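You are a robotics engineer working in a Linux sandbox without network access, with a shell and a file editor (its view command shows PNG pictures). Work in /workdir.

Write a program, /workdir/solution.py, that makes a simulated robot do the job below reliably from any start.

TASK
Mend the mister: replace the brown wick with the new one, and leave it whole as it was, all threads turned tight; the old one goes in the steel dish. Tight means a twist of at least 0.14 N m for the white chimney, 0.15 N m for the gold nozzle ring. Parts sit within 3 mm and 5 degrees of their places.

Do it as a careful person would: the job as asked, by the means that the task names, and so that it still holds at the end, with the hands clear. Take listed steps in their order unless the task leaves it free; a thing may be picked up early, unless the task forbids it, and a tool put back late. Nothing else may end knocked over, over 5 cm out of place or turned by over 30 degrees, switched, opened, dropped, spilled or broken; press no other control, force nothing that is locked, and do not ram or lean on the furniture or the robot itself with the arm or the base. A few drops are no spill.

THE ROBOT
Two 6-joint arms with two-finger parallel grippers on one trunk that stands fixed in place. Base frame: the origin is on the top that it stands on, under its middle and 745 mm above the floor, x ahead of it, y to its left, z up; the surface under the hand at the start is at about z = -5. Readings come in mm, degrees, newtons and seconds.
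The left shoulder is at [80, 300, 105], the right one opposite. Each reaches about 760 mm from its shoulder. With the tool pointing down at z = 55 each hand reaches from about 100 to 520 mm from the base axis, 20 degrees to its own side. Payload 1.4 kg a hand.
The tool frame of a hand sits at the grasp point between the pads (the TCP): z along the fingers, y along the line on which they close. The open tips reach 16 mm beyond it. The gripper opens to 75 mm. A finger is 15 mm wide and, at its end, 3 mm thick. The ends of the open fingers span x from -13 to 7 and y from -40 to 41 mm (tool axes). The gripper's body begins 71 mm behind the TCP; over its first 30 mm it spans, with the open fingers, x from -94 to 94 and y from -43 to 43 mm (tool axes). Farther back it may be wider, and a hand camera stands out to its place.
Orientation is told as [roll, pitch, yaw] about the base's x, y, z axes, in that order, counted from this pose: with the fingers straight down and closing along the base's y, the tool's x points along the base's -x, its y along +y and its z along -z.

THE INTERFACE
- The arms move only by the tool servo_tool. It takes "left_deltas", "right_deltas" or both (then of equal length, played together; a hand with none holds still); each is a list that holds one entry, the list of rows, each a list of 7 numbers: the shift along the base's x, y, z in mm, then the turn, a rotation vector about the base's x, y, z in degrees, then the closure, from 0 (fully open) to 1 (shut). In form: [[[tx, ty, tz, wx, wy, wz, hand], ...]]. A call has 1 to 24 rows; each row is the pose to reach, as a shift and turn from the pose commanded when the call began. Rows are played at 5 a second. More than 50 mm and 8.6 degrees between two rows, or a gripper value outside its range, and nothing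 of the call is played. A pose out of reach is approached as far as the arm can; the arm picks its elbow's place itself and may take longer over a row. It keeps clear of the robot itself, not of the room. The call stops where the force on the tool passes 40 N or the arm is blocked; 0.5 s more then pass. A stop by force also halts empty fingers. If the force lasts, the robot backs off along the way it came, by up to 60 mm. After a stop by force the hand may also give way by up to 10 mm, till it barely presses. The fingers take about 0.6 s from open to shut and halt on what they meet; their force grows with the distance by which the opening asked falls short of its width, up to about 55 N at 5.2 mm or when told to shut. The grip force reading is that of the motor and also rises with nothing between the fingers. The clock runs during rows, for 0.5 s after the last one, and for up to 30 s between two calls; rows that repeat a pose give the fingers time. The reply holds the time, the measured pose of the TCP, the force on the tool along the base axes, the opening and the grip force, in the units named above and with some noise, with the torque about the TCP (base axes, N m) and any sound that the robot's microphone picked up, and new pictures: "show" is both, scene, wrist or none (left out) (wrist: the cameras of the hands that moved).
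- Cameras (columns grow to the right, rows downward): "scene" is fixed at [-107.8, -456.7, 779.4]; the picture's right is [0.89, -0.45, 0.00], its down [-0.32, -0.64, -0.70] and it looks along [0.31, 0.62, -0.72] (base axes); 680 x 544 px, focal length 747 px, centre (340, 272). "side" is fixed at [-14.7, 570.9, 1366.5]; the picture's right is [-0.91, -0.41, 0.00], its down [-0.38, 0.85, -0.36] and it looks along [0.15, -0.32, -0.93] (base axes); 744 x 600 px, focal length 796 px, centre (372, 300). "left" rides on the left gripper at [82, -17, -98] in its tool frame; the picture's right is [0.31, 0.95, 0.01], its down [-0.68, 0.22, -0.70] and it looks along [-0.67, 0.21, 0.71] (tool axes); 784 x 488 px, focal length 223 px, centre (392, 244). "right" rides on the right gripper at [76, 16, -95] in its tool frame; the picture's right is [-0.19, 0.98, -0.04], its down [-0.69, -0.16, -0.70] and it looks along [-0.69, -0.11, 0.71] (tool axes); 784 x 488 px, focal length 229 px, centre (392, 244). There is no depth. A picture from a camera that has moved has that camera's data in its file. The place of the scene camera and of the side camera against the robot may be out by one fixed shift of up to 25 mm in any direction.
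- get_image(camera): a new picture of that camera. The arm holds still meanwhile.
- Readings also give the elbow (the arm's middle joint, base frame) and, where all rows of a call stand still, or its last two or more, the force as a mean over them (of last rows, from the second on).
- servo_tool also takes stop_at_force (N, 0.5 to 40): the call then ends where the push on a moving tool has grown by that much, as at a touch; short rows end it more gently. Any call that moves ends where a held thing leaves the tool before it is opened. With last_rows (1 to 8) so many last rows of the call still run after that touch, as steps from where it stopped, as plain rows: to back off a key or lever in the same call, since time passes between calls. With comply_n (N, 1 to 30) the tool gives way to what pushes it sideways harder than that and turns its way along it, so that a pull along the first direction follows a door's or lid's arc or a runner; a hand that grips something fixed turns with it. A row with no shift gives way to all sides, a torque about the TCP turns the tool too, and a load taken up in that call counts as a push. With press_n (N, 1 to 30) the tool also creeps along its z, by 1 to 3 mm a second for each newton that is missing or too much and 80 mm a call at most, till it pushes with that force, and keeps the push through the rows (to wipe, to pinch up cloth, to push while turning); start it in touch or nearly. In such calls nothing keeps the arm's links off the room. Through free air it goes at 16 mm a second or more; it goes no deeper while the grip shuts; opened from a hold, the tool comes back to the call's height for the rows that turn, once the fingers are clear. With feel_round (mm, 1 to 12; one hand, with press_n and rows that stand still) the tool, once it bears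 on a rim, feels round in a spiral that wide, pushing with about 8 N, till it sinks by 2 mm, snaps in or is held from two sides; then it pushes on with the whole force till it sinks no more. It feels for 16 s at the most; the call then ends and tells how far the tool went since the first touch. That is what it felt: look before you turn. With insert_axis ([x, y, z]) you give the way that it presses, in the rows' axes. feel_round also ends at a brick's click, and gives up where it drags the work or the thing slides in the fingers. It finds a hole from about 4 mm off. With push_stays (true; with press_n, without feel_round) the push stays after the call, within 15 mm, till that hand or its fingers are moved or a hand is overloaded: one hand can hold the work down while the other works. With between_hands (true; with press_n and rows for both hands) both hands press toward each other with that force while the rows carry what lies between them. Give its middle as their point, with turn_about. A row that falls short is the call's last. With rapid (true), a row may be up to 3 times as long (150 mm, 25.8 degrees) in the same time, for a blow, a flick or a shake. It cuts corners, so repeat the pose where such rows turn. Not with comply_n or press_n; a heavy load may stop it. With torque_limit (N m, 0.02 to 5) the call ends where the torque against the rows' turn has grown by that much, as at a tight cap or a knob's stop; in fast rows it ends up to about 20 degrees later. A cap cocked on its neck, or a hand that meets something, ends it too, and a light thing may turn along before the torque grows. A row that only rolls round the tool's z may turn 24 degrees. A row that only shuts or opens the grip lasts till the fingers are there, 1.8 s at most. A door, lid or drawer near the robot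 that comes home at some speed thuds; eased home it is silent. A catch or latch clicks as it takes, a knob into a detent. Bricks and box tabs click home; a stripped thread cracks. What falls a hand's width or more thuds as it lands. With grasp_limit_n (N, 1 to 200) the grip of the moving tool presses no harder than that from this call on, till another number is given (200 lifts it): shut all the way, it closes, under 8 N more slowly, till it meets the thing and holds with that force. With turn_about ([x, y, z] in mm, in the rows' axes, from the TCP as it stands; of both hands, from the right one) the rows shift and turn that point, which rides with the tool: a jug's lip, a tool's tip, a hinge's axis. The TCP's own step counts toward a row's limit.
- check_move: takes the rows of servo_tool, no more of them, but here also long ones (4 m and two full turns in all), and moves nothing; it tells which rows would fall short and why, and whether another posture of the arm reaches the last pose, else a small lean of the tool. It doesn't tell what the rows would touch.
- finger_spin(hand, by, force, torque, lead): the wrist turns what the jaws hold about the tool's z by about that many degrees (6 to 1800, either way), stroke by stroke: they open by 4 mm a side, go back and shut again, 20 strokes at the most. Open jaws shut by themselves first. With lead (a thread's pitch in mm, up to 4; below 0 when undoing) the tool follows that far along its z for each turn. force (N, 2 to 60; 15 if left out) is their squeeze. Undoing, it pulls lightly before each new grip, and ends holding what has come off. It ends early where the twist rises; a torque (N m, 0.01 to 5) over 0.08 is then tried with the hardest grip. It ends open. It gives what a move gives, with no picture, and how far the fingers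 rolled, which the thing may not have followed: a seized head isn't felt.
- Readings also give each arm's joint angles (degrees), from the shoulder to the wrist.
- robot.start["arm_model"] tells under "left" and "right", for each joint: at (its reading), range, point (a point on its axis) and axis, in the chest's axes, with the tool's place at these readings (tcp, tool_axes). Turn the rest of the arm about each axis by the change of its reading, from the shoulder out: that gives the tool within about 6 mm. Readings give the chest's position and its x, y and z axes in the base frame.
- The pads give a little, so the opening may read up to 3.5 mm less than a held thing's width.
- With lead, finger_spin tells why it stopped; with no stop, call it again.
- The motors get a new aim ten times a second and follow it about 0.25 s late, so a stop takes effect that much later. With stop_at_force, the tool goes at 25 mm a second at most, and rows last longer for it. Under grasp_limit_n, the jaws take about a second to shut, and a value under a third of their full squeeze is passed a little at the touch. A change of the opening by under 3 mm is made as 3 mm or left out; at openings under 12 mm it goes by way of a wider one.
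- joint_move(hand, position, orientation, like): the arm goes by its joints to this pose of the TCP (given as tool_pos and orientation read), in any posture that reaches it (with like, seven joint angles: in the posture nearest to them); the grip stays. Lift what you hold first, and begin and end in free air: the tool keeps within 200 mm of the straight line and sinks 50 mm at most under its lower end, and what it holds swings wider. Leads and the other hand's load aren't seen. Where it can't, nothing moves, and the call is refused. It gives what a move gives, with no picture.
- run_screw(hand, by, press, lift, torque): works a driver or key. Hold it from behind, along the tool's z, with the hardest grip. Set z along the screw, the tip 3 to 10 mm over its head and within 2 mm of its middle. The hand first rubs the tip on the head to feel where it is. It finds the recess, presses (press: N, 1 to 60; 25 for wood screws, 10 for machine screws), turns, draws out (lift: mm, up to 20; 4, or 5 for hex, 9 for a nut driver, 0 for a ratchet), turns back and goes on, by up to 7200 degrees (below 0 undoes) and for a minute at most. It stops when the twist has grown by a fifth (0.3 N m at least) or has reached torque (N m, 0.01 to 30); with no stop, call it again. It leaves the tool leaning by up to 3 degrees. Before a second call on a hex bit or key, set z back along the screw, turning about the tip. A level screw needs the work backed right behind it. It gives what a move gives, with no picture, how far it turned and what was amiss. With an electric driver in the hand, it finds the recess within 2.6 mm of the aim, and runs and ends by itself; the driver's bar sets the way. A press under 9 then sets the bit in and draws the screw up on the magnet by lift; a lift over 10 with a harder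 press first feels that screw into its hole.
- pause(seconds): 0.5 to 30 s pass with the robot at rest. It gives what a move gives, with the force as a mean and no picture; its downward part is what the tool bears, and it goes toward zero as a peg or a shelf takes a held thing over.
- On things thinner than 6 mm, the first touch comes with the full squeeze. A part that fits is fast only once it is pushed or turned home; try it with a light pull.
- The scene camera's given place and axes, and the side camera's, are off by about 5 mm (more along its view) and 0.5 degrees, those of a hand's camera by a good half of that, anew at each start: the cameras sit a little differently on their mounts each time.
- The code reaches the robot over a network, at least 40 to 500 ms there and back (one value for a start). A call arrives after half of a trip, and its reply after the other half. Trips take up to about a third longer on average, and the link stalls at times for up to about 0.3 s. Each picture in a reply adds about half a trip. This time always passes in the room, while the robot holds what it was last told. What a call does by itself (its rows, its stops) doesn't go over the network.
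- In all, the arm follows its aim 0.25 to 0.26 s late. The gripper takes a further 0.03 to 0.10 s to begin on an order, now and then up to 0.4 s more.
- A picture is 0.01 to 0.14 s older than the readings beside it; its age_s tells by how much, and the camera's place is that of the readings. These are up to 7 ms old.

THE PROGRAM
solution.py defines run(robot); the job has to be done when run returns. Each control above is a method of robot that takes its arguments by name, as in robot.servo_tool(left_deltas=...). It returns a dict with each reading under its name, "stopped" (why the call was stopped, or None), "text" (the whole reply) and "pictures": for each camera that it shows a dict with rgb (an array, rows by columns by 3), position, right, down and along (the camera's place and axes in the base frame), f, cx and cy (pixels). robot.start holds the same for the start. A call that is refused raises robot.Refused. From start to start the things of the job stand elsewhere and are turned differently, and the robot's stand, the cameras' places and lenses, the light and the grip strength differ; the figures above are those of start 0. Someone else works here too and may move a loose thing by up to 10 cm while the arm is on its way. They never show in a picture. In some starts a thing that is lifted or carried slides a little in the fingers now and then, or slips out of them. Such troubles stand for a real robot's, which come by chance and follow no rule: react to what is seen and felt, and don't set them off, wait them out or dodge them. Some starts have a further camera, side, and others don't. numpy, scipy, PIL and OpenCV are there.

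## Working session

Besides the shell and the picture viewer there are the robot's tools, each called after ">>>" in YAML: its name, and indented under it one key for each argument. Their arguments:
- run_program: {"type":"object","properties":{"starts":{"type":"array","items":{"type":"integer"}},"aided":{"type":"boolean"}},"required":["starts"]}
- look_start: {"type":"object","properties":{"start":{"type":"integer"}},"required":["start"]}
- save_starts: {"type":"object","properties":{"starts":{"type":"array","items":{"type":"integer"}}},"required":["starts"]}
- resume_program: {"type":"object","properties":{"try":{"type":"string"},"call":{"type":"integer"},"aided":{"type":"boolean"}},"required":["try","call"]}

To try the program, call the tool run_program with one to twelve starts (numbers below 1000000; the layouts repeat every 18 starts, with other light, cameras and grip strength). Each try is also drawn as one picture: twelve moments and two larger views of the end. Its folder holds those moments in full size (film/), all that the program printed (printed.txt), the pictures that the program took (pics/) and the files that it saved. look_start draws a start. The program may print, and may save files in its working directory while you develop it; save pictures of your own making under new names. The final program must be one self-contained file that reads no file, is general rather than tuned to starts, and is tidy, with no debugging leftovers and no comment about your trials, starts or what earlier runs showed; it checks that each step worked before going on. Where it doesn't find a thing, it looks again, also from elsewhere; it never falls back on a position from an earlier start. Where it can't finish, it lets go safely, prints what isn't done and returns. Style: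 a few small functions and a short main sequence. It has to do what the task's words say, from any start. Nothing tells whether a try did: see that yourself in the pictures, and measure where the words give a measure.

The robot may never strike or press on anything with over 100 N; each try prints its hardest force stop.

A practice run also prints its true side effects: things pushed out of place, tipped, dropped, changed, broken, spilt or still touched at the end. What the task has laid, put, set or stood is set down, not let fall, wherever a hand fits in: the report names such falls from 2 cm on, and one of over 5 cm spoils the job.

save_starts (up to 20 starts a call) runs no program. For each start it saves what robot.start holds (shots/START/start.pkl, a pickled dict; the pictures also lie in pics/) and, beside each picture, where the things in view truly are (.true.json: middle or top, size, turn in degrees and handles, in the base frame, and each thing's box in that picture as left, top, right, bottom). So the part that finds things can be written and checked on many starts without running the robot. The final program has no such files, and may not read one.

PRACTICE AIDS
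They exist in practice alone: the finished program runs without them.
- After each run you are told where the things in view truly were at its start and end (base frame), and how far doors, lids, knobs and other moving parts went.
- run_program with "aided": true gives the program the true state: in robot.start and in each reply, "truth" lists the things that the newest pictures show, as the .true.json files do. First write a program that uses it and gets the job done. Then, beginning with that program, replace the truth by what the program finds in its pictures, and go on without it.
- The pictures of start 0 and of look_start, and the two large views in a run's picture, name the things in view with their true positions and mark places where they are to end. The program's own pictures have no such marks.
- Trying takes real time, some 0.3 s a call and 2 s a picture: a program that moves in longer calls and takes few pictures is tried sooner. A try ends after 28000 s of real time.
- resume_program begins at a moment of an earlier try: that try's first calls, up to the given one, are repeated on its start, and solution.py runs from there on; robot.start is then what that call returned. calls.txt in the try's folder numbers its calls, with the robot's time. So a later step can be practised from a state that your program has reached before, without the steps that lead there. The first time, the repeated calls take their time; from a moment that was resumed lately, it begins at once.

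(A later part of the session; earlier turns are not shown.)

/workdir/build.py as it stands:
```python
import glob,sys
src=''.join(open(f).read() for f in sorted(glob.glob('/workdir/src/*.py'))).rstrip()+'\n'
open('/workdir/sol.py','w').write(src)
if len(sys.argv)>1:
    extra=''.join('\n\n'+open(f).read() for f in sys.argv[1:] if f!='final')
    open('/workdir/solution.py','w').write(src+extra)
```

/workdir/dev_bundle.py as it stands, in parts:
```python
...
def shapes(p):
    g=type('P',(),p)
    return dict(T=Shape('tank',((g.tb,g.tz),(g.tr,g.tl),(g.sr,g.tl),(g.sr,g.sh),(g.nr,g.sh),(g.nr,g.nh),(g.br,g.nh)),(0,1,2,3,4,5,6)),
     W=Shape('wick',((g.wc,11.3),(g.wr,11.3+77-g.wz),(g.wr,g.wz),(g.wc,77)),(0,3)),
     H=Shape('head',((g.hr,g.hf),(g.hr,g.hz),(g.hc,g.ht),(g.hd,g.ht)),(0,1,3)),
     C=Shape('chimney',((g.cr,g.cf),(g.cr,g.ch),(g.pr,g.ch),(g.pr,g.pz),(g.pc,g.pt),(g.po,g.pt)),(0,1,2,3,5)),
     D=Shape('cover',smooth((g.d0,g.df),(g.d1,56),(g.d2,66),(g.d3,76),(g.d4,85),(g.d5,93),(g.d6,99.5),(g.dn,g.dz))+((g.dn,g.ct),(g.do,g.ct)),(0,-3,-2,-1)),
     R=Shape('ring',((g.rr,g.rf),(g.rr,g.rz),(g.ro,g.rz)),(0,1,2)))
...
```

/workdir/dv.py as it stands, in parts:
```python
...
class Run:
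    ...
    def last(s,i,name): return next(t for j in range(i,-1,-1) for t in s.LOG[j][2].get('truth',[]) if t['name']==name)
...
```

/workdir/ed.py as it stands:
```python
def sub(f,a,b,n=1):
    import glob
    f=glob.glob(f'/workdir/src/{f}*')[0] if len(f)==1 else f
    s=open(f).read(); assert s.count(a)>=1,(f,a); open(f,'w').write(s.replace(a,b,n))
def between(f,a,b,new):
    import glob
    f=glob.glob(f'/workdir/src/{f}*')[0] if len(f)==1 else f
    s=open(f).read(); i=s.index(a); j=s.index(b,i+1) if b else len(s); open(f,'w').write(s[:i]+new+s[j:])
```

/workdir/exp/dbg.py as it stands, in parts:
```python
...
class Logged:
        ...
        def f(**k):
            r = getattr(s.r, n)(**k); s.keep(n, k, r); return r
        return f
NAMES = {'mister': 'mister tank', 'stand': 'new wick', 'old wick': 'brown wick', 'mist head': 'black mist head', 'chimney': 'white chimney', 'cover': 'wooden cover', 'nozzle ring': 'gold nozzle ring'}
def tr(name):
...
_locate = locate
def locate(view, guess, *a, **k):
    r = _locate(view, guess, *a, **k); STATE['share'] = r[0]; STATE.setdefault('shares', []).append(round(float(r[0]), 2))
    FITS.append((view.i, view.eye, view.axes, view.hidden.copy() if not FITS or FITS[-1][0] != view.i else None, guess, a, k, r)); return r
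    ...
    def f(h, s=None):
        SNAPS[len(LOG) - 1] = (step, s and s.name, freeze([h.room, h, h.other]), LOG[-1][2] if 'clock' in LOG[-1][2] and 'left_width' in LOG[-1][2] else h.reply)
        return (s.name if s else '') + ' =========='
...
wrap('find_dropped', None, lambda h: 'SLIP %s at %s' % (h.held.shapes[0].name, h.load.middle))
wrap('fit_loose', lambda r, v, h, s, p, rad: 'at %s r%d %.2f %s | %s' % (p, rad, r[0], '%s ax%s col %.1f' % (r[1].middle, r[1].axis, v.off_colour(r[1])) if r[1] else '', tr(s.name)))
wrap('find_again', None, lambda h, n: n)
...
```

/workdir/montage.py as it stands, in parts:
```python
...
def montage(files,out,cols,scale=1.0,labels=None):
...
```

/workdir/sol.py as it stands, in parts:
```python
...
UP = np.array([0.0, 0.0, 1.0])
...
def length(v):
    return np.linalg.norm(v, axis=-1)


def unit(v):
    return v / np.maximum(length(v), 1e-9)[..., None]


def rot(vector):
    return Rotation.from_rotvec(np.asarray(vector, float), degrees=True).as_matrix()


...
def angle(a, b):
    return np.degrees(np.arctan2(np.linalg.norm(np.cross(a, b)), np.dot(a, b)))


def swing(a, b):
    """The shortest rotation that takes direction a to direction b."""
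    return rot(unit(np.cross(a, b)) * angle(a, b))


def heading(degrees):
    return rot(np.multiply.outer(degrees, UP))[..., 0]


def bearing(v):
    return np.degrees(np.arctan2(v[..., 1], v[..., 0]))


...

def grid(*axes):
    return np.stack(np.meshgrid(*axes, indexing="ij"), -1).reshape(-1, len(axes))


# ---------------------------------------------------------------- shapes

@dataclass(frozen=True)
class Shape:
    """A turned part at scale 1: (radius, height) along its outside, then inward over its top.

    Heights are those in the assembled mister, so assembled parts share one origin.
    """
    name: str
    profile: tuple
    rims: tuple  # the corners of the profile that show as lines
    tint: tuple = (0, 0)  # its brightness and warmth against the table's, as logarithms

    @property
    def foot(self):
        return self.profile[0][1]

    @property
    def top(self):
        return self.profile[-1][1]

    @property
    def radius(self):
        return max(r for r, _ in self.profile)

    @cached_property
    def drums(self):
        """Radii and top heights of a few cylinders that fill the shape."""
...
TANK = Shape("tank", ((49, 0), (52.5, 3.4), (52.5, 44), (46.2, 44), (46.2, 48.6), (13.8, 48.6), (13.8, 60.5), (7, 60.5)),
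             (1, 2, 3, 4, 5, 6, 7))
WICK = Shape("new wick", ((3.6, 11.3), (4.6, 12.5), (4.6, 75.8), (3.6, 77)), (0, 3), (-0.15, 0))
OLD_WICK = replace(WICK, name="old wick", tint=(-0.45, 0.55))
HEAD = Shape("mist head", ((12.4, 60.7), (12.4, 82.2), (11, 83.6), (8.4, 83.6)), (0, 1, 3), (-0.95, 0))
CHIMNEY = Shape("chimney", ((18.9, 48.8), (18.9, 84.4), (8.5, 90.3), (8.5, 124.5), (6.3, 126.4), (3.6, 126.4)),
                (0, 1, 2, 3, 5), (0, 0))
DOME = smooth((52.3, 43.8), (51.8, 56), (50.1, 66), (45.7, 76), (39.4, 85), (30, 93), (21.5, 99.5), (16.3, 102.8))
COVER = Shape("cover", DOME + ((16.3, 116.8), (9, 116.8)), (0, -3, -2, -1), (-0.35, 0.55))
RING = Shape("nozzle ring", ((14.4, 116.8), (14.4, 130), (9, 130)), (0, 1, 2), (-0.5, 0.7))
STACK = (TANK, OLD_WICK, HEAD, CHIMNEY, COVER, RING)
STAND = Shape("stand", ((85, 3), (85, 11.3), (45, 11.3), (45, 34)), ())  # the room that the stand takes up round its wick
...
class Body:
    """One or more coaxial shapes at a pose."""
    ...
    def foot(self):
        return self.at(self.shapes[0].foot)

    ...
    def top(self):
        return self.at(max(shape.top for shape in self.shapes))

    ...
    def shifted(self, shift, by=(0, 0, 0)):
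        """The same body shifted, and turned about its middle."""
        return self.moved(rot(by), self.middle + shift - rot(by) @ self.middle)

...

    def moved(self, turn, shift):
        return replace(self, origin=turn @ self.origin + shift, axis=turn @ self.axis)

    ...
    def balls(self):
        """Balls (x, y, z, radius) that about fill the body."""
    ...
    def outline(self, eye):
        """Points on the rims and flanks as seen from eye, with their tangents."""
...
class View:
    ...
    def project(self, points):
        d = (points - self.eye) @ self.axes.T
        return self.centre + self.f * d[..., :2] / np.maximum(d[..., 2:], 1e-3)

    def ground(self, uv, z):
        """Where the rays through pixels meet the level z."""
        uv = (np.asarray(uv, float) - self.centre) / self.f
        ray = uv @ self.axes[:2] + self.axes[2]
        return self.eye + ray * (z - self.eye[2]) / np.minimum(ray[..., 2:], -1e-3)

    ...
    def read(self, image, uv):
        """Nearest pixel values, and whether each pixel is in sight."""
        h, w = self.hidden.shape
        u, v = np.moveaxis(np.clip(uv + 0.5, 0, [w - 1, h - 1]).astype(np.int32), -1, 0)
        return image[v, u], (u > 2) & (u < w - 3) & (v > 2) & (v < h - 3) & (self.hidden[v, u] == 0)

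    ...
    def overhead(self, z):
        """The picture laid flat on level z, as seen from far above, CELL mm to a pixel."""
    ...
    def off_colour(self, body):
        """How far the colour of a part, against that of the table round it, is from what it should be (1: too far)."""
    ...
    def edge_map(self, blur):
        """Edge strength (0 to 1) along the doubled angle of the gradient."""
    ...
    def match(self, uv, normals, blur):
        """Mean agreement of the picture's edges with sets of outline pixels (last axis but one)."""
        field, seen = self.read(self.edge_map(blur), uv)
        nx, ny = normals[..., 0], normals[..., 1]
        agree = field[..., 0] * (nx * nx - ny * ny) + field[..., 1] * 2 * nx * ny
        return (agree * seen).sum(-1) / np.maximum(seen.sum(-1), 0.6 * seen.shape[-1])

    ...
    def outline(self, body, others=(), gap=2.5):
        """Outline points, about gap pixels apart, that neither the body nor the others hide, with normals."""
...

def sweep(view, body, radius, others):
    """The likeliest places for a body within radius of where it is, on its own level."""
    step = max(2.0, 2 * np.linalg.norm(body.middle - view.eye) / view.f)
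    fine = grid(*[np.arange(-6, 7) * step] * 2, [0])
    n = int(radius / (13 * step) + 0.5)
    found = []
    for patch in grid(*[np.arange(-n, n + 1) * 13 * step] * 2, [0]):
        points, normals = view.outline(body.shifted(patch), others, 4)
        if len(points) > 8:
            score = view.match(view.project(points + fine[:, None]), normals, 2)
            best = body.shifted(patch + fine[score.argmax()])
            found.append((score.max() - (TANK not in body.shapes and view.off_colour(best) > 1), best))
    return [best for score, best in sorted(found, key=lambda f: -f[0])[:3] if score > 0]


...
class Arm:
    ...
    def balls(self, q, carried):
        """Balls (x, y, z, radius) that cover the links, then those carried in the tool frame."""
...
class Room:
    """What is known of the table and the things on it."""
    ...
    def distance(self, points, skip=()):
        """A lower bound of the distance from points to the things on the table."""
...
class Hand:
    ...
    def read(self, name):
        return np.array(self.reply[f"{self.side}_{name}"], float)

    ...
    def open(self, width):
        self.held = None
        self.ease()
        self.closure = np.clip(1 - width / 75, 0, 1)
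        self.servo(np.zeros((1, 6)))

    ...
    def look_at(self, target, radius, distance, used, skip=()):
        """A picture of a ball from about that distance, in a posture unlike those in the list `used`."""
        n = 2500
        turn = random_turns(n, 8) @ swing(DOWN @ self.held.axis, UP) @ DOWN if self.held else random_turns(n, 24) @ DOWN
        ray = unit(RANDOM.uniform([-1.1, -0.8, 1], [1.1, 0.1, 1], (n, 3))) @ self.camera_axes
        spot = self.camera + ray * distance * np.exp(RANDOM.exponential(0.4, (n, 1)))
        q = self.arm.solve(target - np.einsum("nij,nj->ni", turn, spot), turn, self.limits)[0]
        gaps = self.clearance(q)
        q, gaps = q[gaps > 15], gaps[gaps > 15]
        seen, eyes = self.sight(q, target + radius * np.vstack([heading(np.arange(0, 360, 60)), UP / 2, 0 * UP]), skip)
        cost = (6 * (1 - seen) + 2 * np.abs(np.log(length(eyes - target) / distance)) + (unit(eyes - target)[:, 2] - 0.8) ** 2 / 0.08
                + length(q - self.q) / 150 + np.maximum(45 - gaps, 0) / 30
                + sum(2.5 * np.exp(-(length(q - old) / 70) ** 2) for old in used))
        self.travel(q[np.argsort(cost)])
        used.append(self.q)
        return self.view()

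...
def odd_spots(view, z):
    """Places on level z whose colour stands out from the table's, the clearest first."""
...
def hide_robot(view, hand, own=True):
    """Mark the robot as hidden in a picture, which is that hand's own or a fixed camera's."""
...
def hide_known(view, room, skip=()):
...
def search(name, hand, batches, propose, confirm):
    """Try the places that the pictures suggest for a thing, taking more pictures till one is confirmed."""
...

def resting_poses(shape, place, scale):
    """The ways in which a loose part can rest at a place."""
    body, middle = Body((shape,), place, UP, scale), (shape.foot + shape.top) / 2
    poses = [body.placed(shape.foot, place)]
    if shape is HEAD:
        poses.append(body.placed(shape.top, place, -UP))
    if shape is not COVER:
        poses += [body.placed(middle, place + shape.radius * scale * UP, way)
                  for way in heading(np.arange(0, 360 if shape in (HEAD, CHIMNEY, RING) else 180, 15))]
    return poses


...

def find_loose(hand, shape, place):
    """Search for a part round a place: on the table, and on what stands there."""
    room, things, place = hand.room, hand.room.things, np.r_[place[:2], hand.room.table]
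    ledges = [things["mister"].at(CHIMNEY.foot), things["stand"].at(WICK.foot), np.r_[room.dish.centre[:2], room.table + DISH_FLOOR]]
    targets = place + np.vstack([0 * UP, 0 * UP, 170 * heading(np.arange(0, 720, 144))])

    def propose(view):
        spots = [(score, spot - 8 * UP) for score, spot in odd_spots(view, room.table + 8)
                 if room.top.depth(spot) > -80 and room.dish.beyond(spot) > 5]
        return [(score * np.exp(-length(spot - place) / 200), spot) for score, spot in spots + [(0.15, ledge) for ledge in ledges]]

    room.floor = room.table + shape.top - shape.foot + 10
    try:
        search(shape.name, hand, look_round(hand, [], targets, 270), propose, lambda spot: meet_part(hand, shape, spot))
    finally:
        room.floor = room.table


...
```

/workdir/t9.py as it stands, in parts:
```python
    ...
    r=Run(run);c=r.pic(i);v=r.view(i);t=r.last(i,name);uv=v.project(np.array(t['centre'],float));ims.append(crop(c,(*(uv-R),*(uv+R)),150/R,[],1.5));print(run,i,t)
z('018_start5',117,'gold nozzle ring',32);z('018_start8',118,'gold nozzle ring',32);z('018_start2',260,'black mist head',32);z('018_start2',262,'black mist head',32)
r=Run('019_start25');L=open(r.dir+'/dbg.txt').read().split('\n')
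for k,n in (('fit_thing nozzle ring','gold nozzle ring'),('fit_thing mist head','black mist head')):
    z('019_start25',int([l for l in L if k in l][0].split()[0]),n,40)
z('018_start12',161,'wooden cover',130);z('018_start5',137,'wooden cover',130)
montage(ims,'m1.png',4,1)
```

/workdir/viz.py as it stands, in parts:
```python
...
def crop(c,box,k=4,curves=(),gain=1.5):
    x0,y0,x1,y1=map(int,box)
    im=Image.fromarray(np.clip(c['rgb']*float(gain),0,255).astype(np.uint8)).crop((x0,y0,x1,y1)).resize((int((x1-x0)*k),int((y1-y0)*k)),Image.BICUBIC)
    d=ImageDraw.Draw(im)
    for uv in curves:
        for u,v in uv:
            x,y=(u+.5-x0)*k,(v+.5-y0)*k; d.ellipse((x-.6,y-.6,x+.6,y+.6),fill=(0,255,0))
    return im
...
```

View /workdir/m1.png

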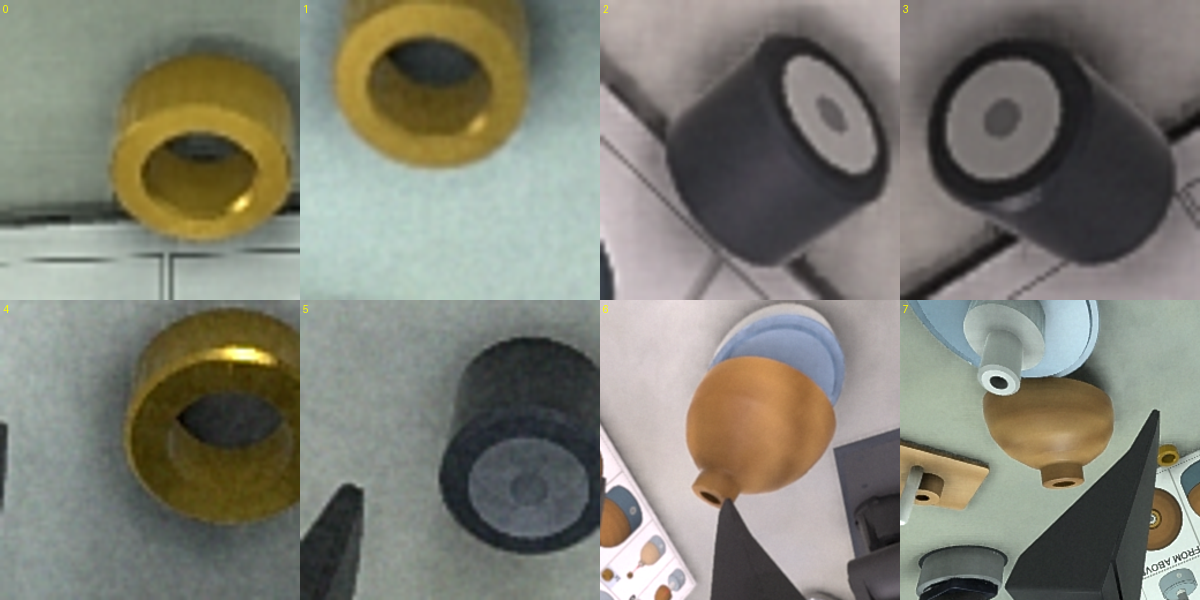

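```bash
cd /workdir && cp -r src src_v2 && python3 - <<'E'
from ed import *
# shapes
sub('b',"""    tint: tuple = (0, 0)  # its brightness and warmth against the table's, as logarithms
""","""    tint: tuple = (0, 0)  # its brightness and warmth against the table's, as logarithms
    rests: tuple = (0,)  # the leans at which it can rest on the bare table
""")
sub('b',"(0, 3), (-0.15, 0))","(0, 3), (0, 0), (0, 90))")
sub('b',"(0, 1, 3), (-0.95, 0))","(0, 1, 3), (-0.95, 0), (0, 90, 180))")
sub('b',"(0, 1, 2, 3, 5), (0, 0))","(0, 1, 2, 3, 5), (0, 0), (0, 90, 105))")
sub('b',"(0, -3, -2, -1), (-0.35, 0.55))","(0, -3, -2, -1), (-0.35, 0.55), (0, 135))")
sub('b',"(0, 1, 2), (-0.5, 0.7))","(0, 1, 2), (-0.5, 0.7), (0, 90))")
sub('b',"""    @property
    def part(self):""","""    @property
    def lowest(self):
        r, z = np.transpose(self.shapes[0].profile)
        return self.origin[2] + self.scale * min(z * self.axis[2] - r * length(self.axis[:2]))

    @property
    def part(self):""")
sub('b',"""    def moved(self, turn, shift):""","""    def pointed(self, axis):
        return replace(self, origin=self.middle - axis * length(self.middle - self.origin), axis=axis)

    def moved(self, turn, shift):""")
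sub('a',"""def bearing(v):""","""def leaning(lean, way):
    return rot(heading(way + 90) * lean) @ UP


def bearing(v):""")
# vision
between('c',"def sweep(","def locate(",'''def slide(view, body, shifts, others):
    """The shift at which a body's outline matches a picture's edges best: (score, shifted body)."""
    points, normals = view.outline(body, others, 4)
    if len(points) < 9:
        return 0.0, body
    score = view.match(view.project(points + shifts[:, None]), normals, 2) * len(points) / (len(points) + 12)
    best = body.shifted(shifts[score.argmax()])
    return score.max() - (TANK not in body.shapes and view.off_colour(best) > 1), best


def likeliest(found, n):
    return [body for score, body in sorted(found, key=lambda f: -f[0])[:n] if score > 0]


def sweep(view, body, radius, others):
    """The likeliest places for a body within radius of where it is, on its own level."""
    step = max(2.0, 2 * np.linalg.norm(body.middle - view.eye) / view.f)
    n = int(radius / (13 * step) + 0.5)
    return likeliest([slide(view, body.shifted(patch), square(6) * step, others) for patch in square(n) * 13 * step], 3)


''')
sub('a',"""def grid(*axes):
    return np.stack(np.meshgrid(*axes, indexing="ij"), -1).reshape(-1, len(axes))
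""","""def grid(*axes):
    return np.stack(np.meshgrid(*axes, indexing="ij"), -1).reshape(-1, len(axes))


def square(n):
    \"\"\"Level steps of up to n to each side.\"\"\"
    return grid(np.arange(-n, n + 1), np.arange(-n, n + 1), [0])
""")
sub('e',"+ length(q - self.q) / 150 + np.maximum(45 - gaps, 0) / 30","+ length(q - self.q) / 150 + np.maximum(45 - gaps, 0) / 30 + np.maximum(-25 - q[:, 1], 0) / 12")
between('f',"def resting_poses(","def find_loose(",'''def resting_poses(room, shape, place):
    """The ways in which a loose part may rest at a place: flat or askew, on the table or on the mister."""
    mister = room.things["mister"]
    near = length((place - mister.origin)[:2]) < 80 + shape.radius
    for lean in shape.rests + (25, 50):
        for way in range(0, 360, 360 if lean in (0, 180) else 30 if lean == 25 else 15):
            part = Body((shape,), place, UP, mister.scale).pointed(leaning(lean, way))
            for level in np.arange(room.table + 3, mister.top[2] - 30 if near else room.table + 4, 24 * mister.scale):
                yield part.shifted((level - part.lowest) * UP)


def settled(part):
    """The part set to a lean at which it rests on the table, if it is near one."""
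    lean = angle(UP, part.axis)
    rest = min(part.shapes[-1].rests, key=lambda rest: abs(rest - lean))
    return part.pointed(leaning(rest, bearing(part.axis))) if abs(rest - lean) < 7 else part


def wrong_way_round(view, head):
    """Whether the light disc on the mist head's top is missing there, or shows at its foot."""
    facing = head.axis @ unit(view.eye - head.middle)
    disc = (head.top if facing > 0 else head.foot) + 5 * heading(np.arange(0, 360, 45)) @ swing(UP, head.axis).T
    tones = [view.read(view.tone, view.project(points))[0].mean(1) for points in (disc, head.balls()[0, :3] + 8 * unit(square(1)))]
    return abs(facing) > 0.25 and (np.median(tones[0]) - np.percentile(tones[1], 25) > 0.25) != (facing > 0)


def fit_loose(view, room, guess):
    """Fit a loose part near a guess: (share of the outline found, part), the share 0 if it cannot be the part."""
    others = [body for body in room.things.values() if STAND not in body.shapes and length(body.middle - guess.middle) < 200]
    share, part = locate(view, guess, [4 + guess.shapes[0].radius / 10] * 3, 5, others)
    in_sight = view.read(view.hidden, view.project(view.outline(part, others)[0]))[1].sum() / max(len(view.outline(part)[0]), 1)
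    likely = (share > 0.6 and in_sight > 0.6 and view.off_colour(part) < 1 and room.distance(part.middle, ["mister", "stand"]) > -8
              and not (HEAD in part.shapes and wrong_way_round(view, part)))
    return share * likely, part


def meet_part(hand, shape, place):
    """A loose part is confirmed by its outline, seen in one pose from two sides."""
    room, used, seen = hand.room, [], []
    for _ in range(4):
        view = hide_known(hide_robot(hand.look_at(place + 10 * UP, 45, 130 + shape.radius, used), hand), room, room.things)
        again = [(share + before, part) for before, old in seen for share, part in [fit_loose(view, room, old)]
                 if share and length(part.middle - old.middle) < 11 and angle(part.axis, old.axis) < 12]
        if again:
            room.things[shape.name] = settled(likeliest(again, 1)[0])
            return True
        guesses = [slide(view, pose, 2.5 * square(16), [room.things["mister"]]) for pose in resting_poses(room, shape, place)]
        seen += [fit for guess in likeliest(guesses, 8) for fit in [fit_loose(view, room, guess)] if fit[0]]
        if not seen:
            break
        place = likeliest(seen, 1)[0].middle
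    return False


''')
E
python3 build.py; cat > t10.py <<'E'
# offline check of loose-part fitting on logged pictures
from dv import *
import time,re
np.set_printoptions(precision=1,suppress=True,linewidth=200)
NM={'old wick':'brown wick','mist head':'black mist head','chimney':'white chimney','cover':'wooden cover','nozzle ring':'gold nozzle ring','new wick':'new wick'}
for run in sys.argv[1:]:
    r=Run(run)
    for l in open(r.dir+'/dbg.txt'):
        if 'fit_loose' not in l: continue
        i=int(l.split()[0]);F=[f for f in r.FITS if f[0]==i]
        if not F: continue
        shape=F[0][4].shapes[0];v=r.view(i);place=np.array(re.search(r'at \[(.*?)\]',l).group(1).split(),float)
        room=Room();m=[f[7][1] for f in r.FITS if f[0]<i and TANK in f[4].shapes and f[7][0]>0.55][-1]
        m=replace(m,shapes=tuple(s for s in m.shapes if s!=shape),axis=UP);room.things['mister']=m;room.table=m.origin[2]
        t0=time.time();G=[slide(v,p,2.5*square(16),[m]) for p in resting_poses(room,shape,place)];t1=time.time()
        fits=sorted([fit_loose(v,room,g) for g in likeliest(G,8)],key=lambda f:-f[0]);t=r.last(i,NM[shape.name]);c=np.array(t['centre'])
        print(run[9:],i,shape.name[-8:],'d%3d t%3d'%(length((c-place)[:2]),t['tilt']),'%.0f+%.0fs'%(t1-t0,time.time()-t1),' | '.join('%.2f e%d t%d c%.1f'%(s,length(b.middle-c),angle(b.axis,UP),v.off_colour(b)) for s,b in fits[:3] if s),flush=True)
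E
(python3 t10.py 018_start12 018_start5 018_start2 018_start6 > o0.txt 2>&1 &  python3 t10.py 018_start8 018_start14 019_start26 > o1.txt 2>&1; wait); cat o0.txt o1.txt
```

```text
12 165 cover d108 t 34 4+3s 
12 167 cover d260 t 34 1+3s 
12 172 cover d126 t 34 4+3s 
12 178 cover d 56 t 34 3+2s 0.83 e13 t34 c0.2 | 0.77 e55 t134 c0.5 | 0.64 e48 t133 c0.6
12 180 cover d123 t 34 3+3s 
12 182 cover d183 t 34 1+1s 
5 112 zle ring d323 t180 0+0s 
5 115 zle ring d 17 t180 0+1s 0.77 e9 t46 c0.7 | 0.74 e10 t24 c0.3 | 0.74 e11 t25 c0.3
5 117 zle ring d  7 t180 0+1s 
5 119 zle ring d  8 t180 0+2s 
5 141 cover d 35 t 26 5+3s 0.92 e9 t24 c0.4 | 0.88 e9 t24 c0.4 | 0.88 e8 t24 c0.4
5 143 cover d 49 t 26 5+3s 0.90 e9 t25 c0.4 | 0.85 e9 t24 c0.4
5 147 cover d 61 t 26 1+4s 
5 149 cover d 79 t 26 1+5s 
5 153 cover d119 t 26 5+5s 
5 155 cover d146 t 26 1+3s 
5 161 cover d123 t 26 1+0s 
5 166 cover d223 t 26 1+4s 
5 168 cover d235 t 26 1+0s 
5 181 cover d346 t 26 1+1s 
2 241 chimney d 23 t105 1+2s 0.97 e9 t104 c0.1 | 0.95 e9 t104 c0.1 | 0.93 e10 t103 c0.1
2 243 chimney d  9 t105 1+2s 0.87 e9 t102 c0.1 | 0.77 e12 t105 c0.1 | 0.77 e10 t99 c0.1
2 260 ist head d 16 t 88 0+1s 
2 262 ist head d  6 t 88 0+1s 
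2 281 old wick d 17 t 90 0+1s 0.73 e7 t90 c0.7 | 0.73 e7 t89 c0.6 | 0.72 e27 t52 c0.8
2 283 old wick d  7 t 90 0+1s 0.82 e31 t51 c0.9 | 0.82 e30 t56 c0.8 | 0.80 e26 t58 c0.8
2 347 new wick d188 t 90 0+1s 
2 349 new wick d235 t 90 0+1s 
2 352 new wick d235 t 90 0+0s 
2 354 new wick d235 t 90 0+0s 
2 356 new wick d153 t 90 0+0s 
2 360 new wick d125 t 90 1+1s 
2 362 new wick d131 t 90 0+1s 0.68 e110 t25 c0.4 | 0.67 e105 t23 c0.5
2 364 new wick d131 t 90 0+1s 
2 366 new wick d131 t 90 0+0s 0.65 e111 t49 c0.7
2 368 new wick d136 t 90 0+1s 
2 373 new wick d 80 t 90 0+1s 
2 375 new wick d 13 t 90 1+1s 0.94 e4 t89 c0.2 | 0.94 e3 t87 c0.2 | 0.86 e34 t91 c0.2
2 377 new wick d  3 t 90 0+1s 0.98 e7 t89 c0.2 | 0.95 e7 t89 c0.2 | 0.77 e55 t45 c0.9
6 229 chimney d305 t105 0+0s 
6 231 chimney d338 t105 1+1s 
6 235 chimney d 62 t105 3+3s 
6 238 chimney d  3 t105 1+1s 0.83 e7 t105 c0.1 | 0.78 e8 t105 c0.1 | 0.64 e45 t94 c0.3
6 284 old wick d127 t137 0+1s 
6 286 old wick d 42 t137 0+1s 
6 288 old wick d 15 t137 0+1s 0.83 e5 t46 c0.2 | 0.80 e18 t90 c0.3 | 0.80 e18 t89 c0.2
6 291 old wick d  6 t137 0+1s 0.66 e25 t89 c0.4 | 0.64 e4 t43 c0.3 | 0.63 e8 t57 c0.4
6 293 old wick d  6 t137 0+1s 0.85 e22 t88 c0.3 | 0.84 e2 t41 c0.4 | 0.83 e20 t89 c0.3
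8 118 zle ring d  9 t180 0+1s 0.81 e15 t0 c0.3 | 0.76 e14 t21 c0.5 | 0.70 e13 t29 c0.3
8 120 zle ring d  9 t180 0+1s 0.91 e13 t1 c0.3 | 0.71 e13 t25 c0.7 | 0.65 e12 t20 c0.2
8 149 cover d172 t  0 1+2s 0.87 e168 t0 c0.3
8 151 cover d158 t  0 1+3s 0.74 e161 t0 c0.2
8 153 cover d150 t  0 1+3s 0.80 e167 t0 c0.1
8 247 chimney d 81 t  0 2+1s 0.83 e112 t103 c0.4 | 0.68 e115 t95 c0.3
8 249 chimney d 74 t  0 1+1s 0.87 e117 t102 c0.7 | 0.85 e116 t102 c0.7 | 0.75 e116 t97 c0.7
8 251 chimney d 85 t  0 2+1s 0.78 e120 t102 c0.5 | 0.76 e114 t98 c0.5 | 0.72 e97 t109 c0.5
Traceback (most recent call last):
  File "/workdir/t10.py", line 16, in <module>
    fits=sorted([fit_loose(v,room,g) for g in likeliest(G,8)],key=lambda f:-f[0]);t=r.last(i,NM[shape.name]);c=np.array(t['centre'])
                                                                                    ~~~~~~^^^^^^^^^^^^^^^^^^
  File "/workdir/dv.py", line 22, in last
    def last(s,i,name): return next(t for j in range(i,-1,-1) for t in s.LOG[j][2].get('truth',[]) if t['name']==name)
                               ~~~~^^^^^^^^^^^^^^^^^^^^^^^^^^^^^^^^^^^^^^^^^^^^^^^^^^^^^^^^^^^^^^^^^^^^^^^^^^^^^^^^^^^
StopIteration
```

```bash
cd /workdir && python3 - <<'E'
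from ed import *
sub('dv.py',"for j in range(i,-1,-1) for t","for j in [*range(i,len(s.LOG)),*range(i,-1,-1)] for t")
E
cat > t11.py <<'E'
from dv import *
import time,re
NM={'old wick':'brown wick','mist head':'black mist head','chimney':'white chimney','cover':'wooden cover','nozzle ring':'gold nozzle ring','new wick':'new wick'}
def edgy(view,z,mode):
    top=view.overhead(z)
    plain = cv2.medianBlur(np.uint8(np.clip(90 * (top.tone - 3), 0, 255)), 51) / 90 + 3
    odd = top.tone - plain
    odd = np.abs(odd.mean(2)) + np.maximum(odd.mean(2), 0) + 2 * np.abs(odd[..., 0] - odd[..., 2])
    e=length(top.edge_map(0.8))
    score=cv2.GaussianBlur((e if mode==1 else (e+np.minimum(odd,0.8))/2)*(top.hidden==0),(0,0),3.5)
    v, u = np.nonzero((score == cv2.dilate(score, np.ones((21, 21)))) & (score > 0.08))
    return list(zip(score[v, u], top.ground(np.c_[u, v], z))),score,top
ims=[]
for run in sys.argv[1:]:
    r=Run(run)
    for l in open(r.dir+'/dbg.txt'):
        if 'fit_loose' not in l: continue
        i=int(l.split()[0]);F=[f for f in r.FITS if f[0]==i]
        if not F: continue
        shape=F[0][4].shapes[0];v=r.view(i)
        try: c=np.array(r.last(i,NM[shape.name])['centre'])
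        except StopIteration: continue
        if not v.read(v.hidden,v.project(c))[1] or shape is COVER or length(c-v.eye)>380: continue
        out=[]
        for S in (odd_spots(v,3),edgy(v,3,1)[0],edgy(v,3,2)[0]):
            S=sorted([s for s in S if length((s[1]-c)[:2])<250],key=lambda s:-s[0]);k=[j for j,s in enumerate(S) if length((s[1]-c)[:2])<45]
            out.append('%s/%d %.2f'%(k[0],len(S),S[k[0]][0]) if k else '-/%d'%len(S))
        print(run[9:],i,shape.name[-8:],'%d'%length(c-v.eye),' | '.join(out))
        if shape is WICK and len(ims)<10 and i%2:
            _,s,top=edgy(v,3,1);u,w=top.project(c).astype(int);a=np.clip((np.exp(top.tone)-25)*(1-0.5*top.hidden[...,None]),0,255).astype(np.uint8)
            ims+=[Image.fromarray(x).crop((u-60,w-60,u+60,w+60)).resize((240,240)).convert('RGB') for x in (a,np.uint8(np.clip(s*500,0,255)))]
montage(ims,'m1.png',6,1)
E
python3 t11.py 018_start2 018_start6 018_start8 018_start14 019_start26 018_start5
```

```text
2 241 chimney 257 2/9 0.40 | 0/6 0.77 | 0/5 0.54
2 243 chimney 239 3/8 0.39 | 0/10 0.75 | 2/7 0.52
2 281 old wick 247 0/7 0.47 | 0/6 0.82 | 0/7 0.62
2 283 old wick 248 0/9 0.58 | 0/6 0.88 | 0/6 0.71
2 356 new wick 331 5/15 0.60 | 2/10 0.74 | 4/12 0.60
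2 366 new wick 355 2/9 0.60 | 2/15 0.74 | 0/7 0.70
2 373 new wick 267 -/11 | 2/15 0.74 | -/12
2 375 new wick 241 -/9 | 4/7 0.73 | -/6
2 377 new wick 258 -/6 | -/10 | -/4
6 238 chimney 271 2/9 0.62 | 2/11 0.71 | 2/9 0.65
6 284 old wick 194 -/5 | 2/7 0.70 | 1/7 0.68
6 286 old wick 224 0/4 0.75 | 2/8 0.68 | 0/6 0.68
6 288 old wick 195 0/6 0.78 | 0/11 0.80 | 0/6 0.75
6 291 old wick 240 1/10 0.76 | 1/9 0.78 | 3/9 0.70
6 293 old wick 221 1/8 0.78 | -/11 | 0/9 0.74
8 118 zle ring 166 1/4 0.70 | 1/7 0.70 | 1/4 0.67
8 120 zle ring 181 1/10 0.65 | 1/9 0.69 | 0/8 0.63
8 247 chimney 151 2/3 0.76 | 5/6 0.66 | 2/4 0.61
8 251 chimney 179 4/7 0.59 | 1/9 0.73 | 3/9 0.62
14 216 chimney 173 6/8 0.41 | 4/8 0.63 | 3/6 0.47
14 218 chimney 228 -/4 | 2/5 0.68 | 3/5 0.54
14 233 ist head 196 5/10 0.45 | -/13 | -/11
14 237 ist head 279 3/10 0.63 | 2/12 0.68 | 2/10 0.61
14 239 ist head 186 2/8 0.55 | 1/10 0.65 | 1/10 0.56
14 246 ist head 199 2/8 0.50 | -/5 | -/6
14 248 ist head 209 1/12 0.67 | 2/12 0.70 | 1/11 0.61
14 250 ist head 200 4/10 0.50 | 0/9 0.83 | 1/9 0.62
14 253 ist head 195 4/12 0.58 | 5/11 0.70 | 3/10 0.60
14 274 old wick 231 5/10 0.44 | 2/11 0.77 | 3/12 0.58
14 276 old wick 215 5/7 0.43 | 1/9 0.78 | 3/9 0.58
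14 280 old wick 246 4/8 0.47 | 0/12 0.84 | 2/13 0.63
14 282 old wick 240 4/11 0.54 | 0/12 0.83 | 0/11 0.66
14 284 old wick 223 -/7 | 1/11 0.75 | 7/10 0.58
14 342 new wick 349 6/10 0.49 | 3/9 0.67 | 2/9 0.56
26 399 new wick 293 0/3 0.75 | 3/9 0.57 | 1/6 0.63
26 405 new wick 242 -/9 | -/8 | -/5
5 115 zle ring 196 1/8 0.61 | 0/5 0.67 | 0/5 0.59
```

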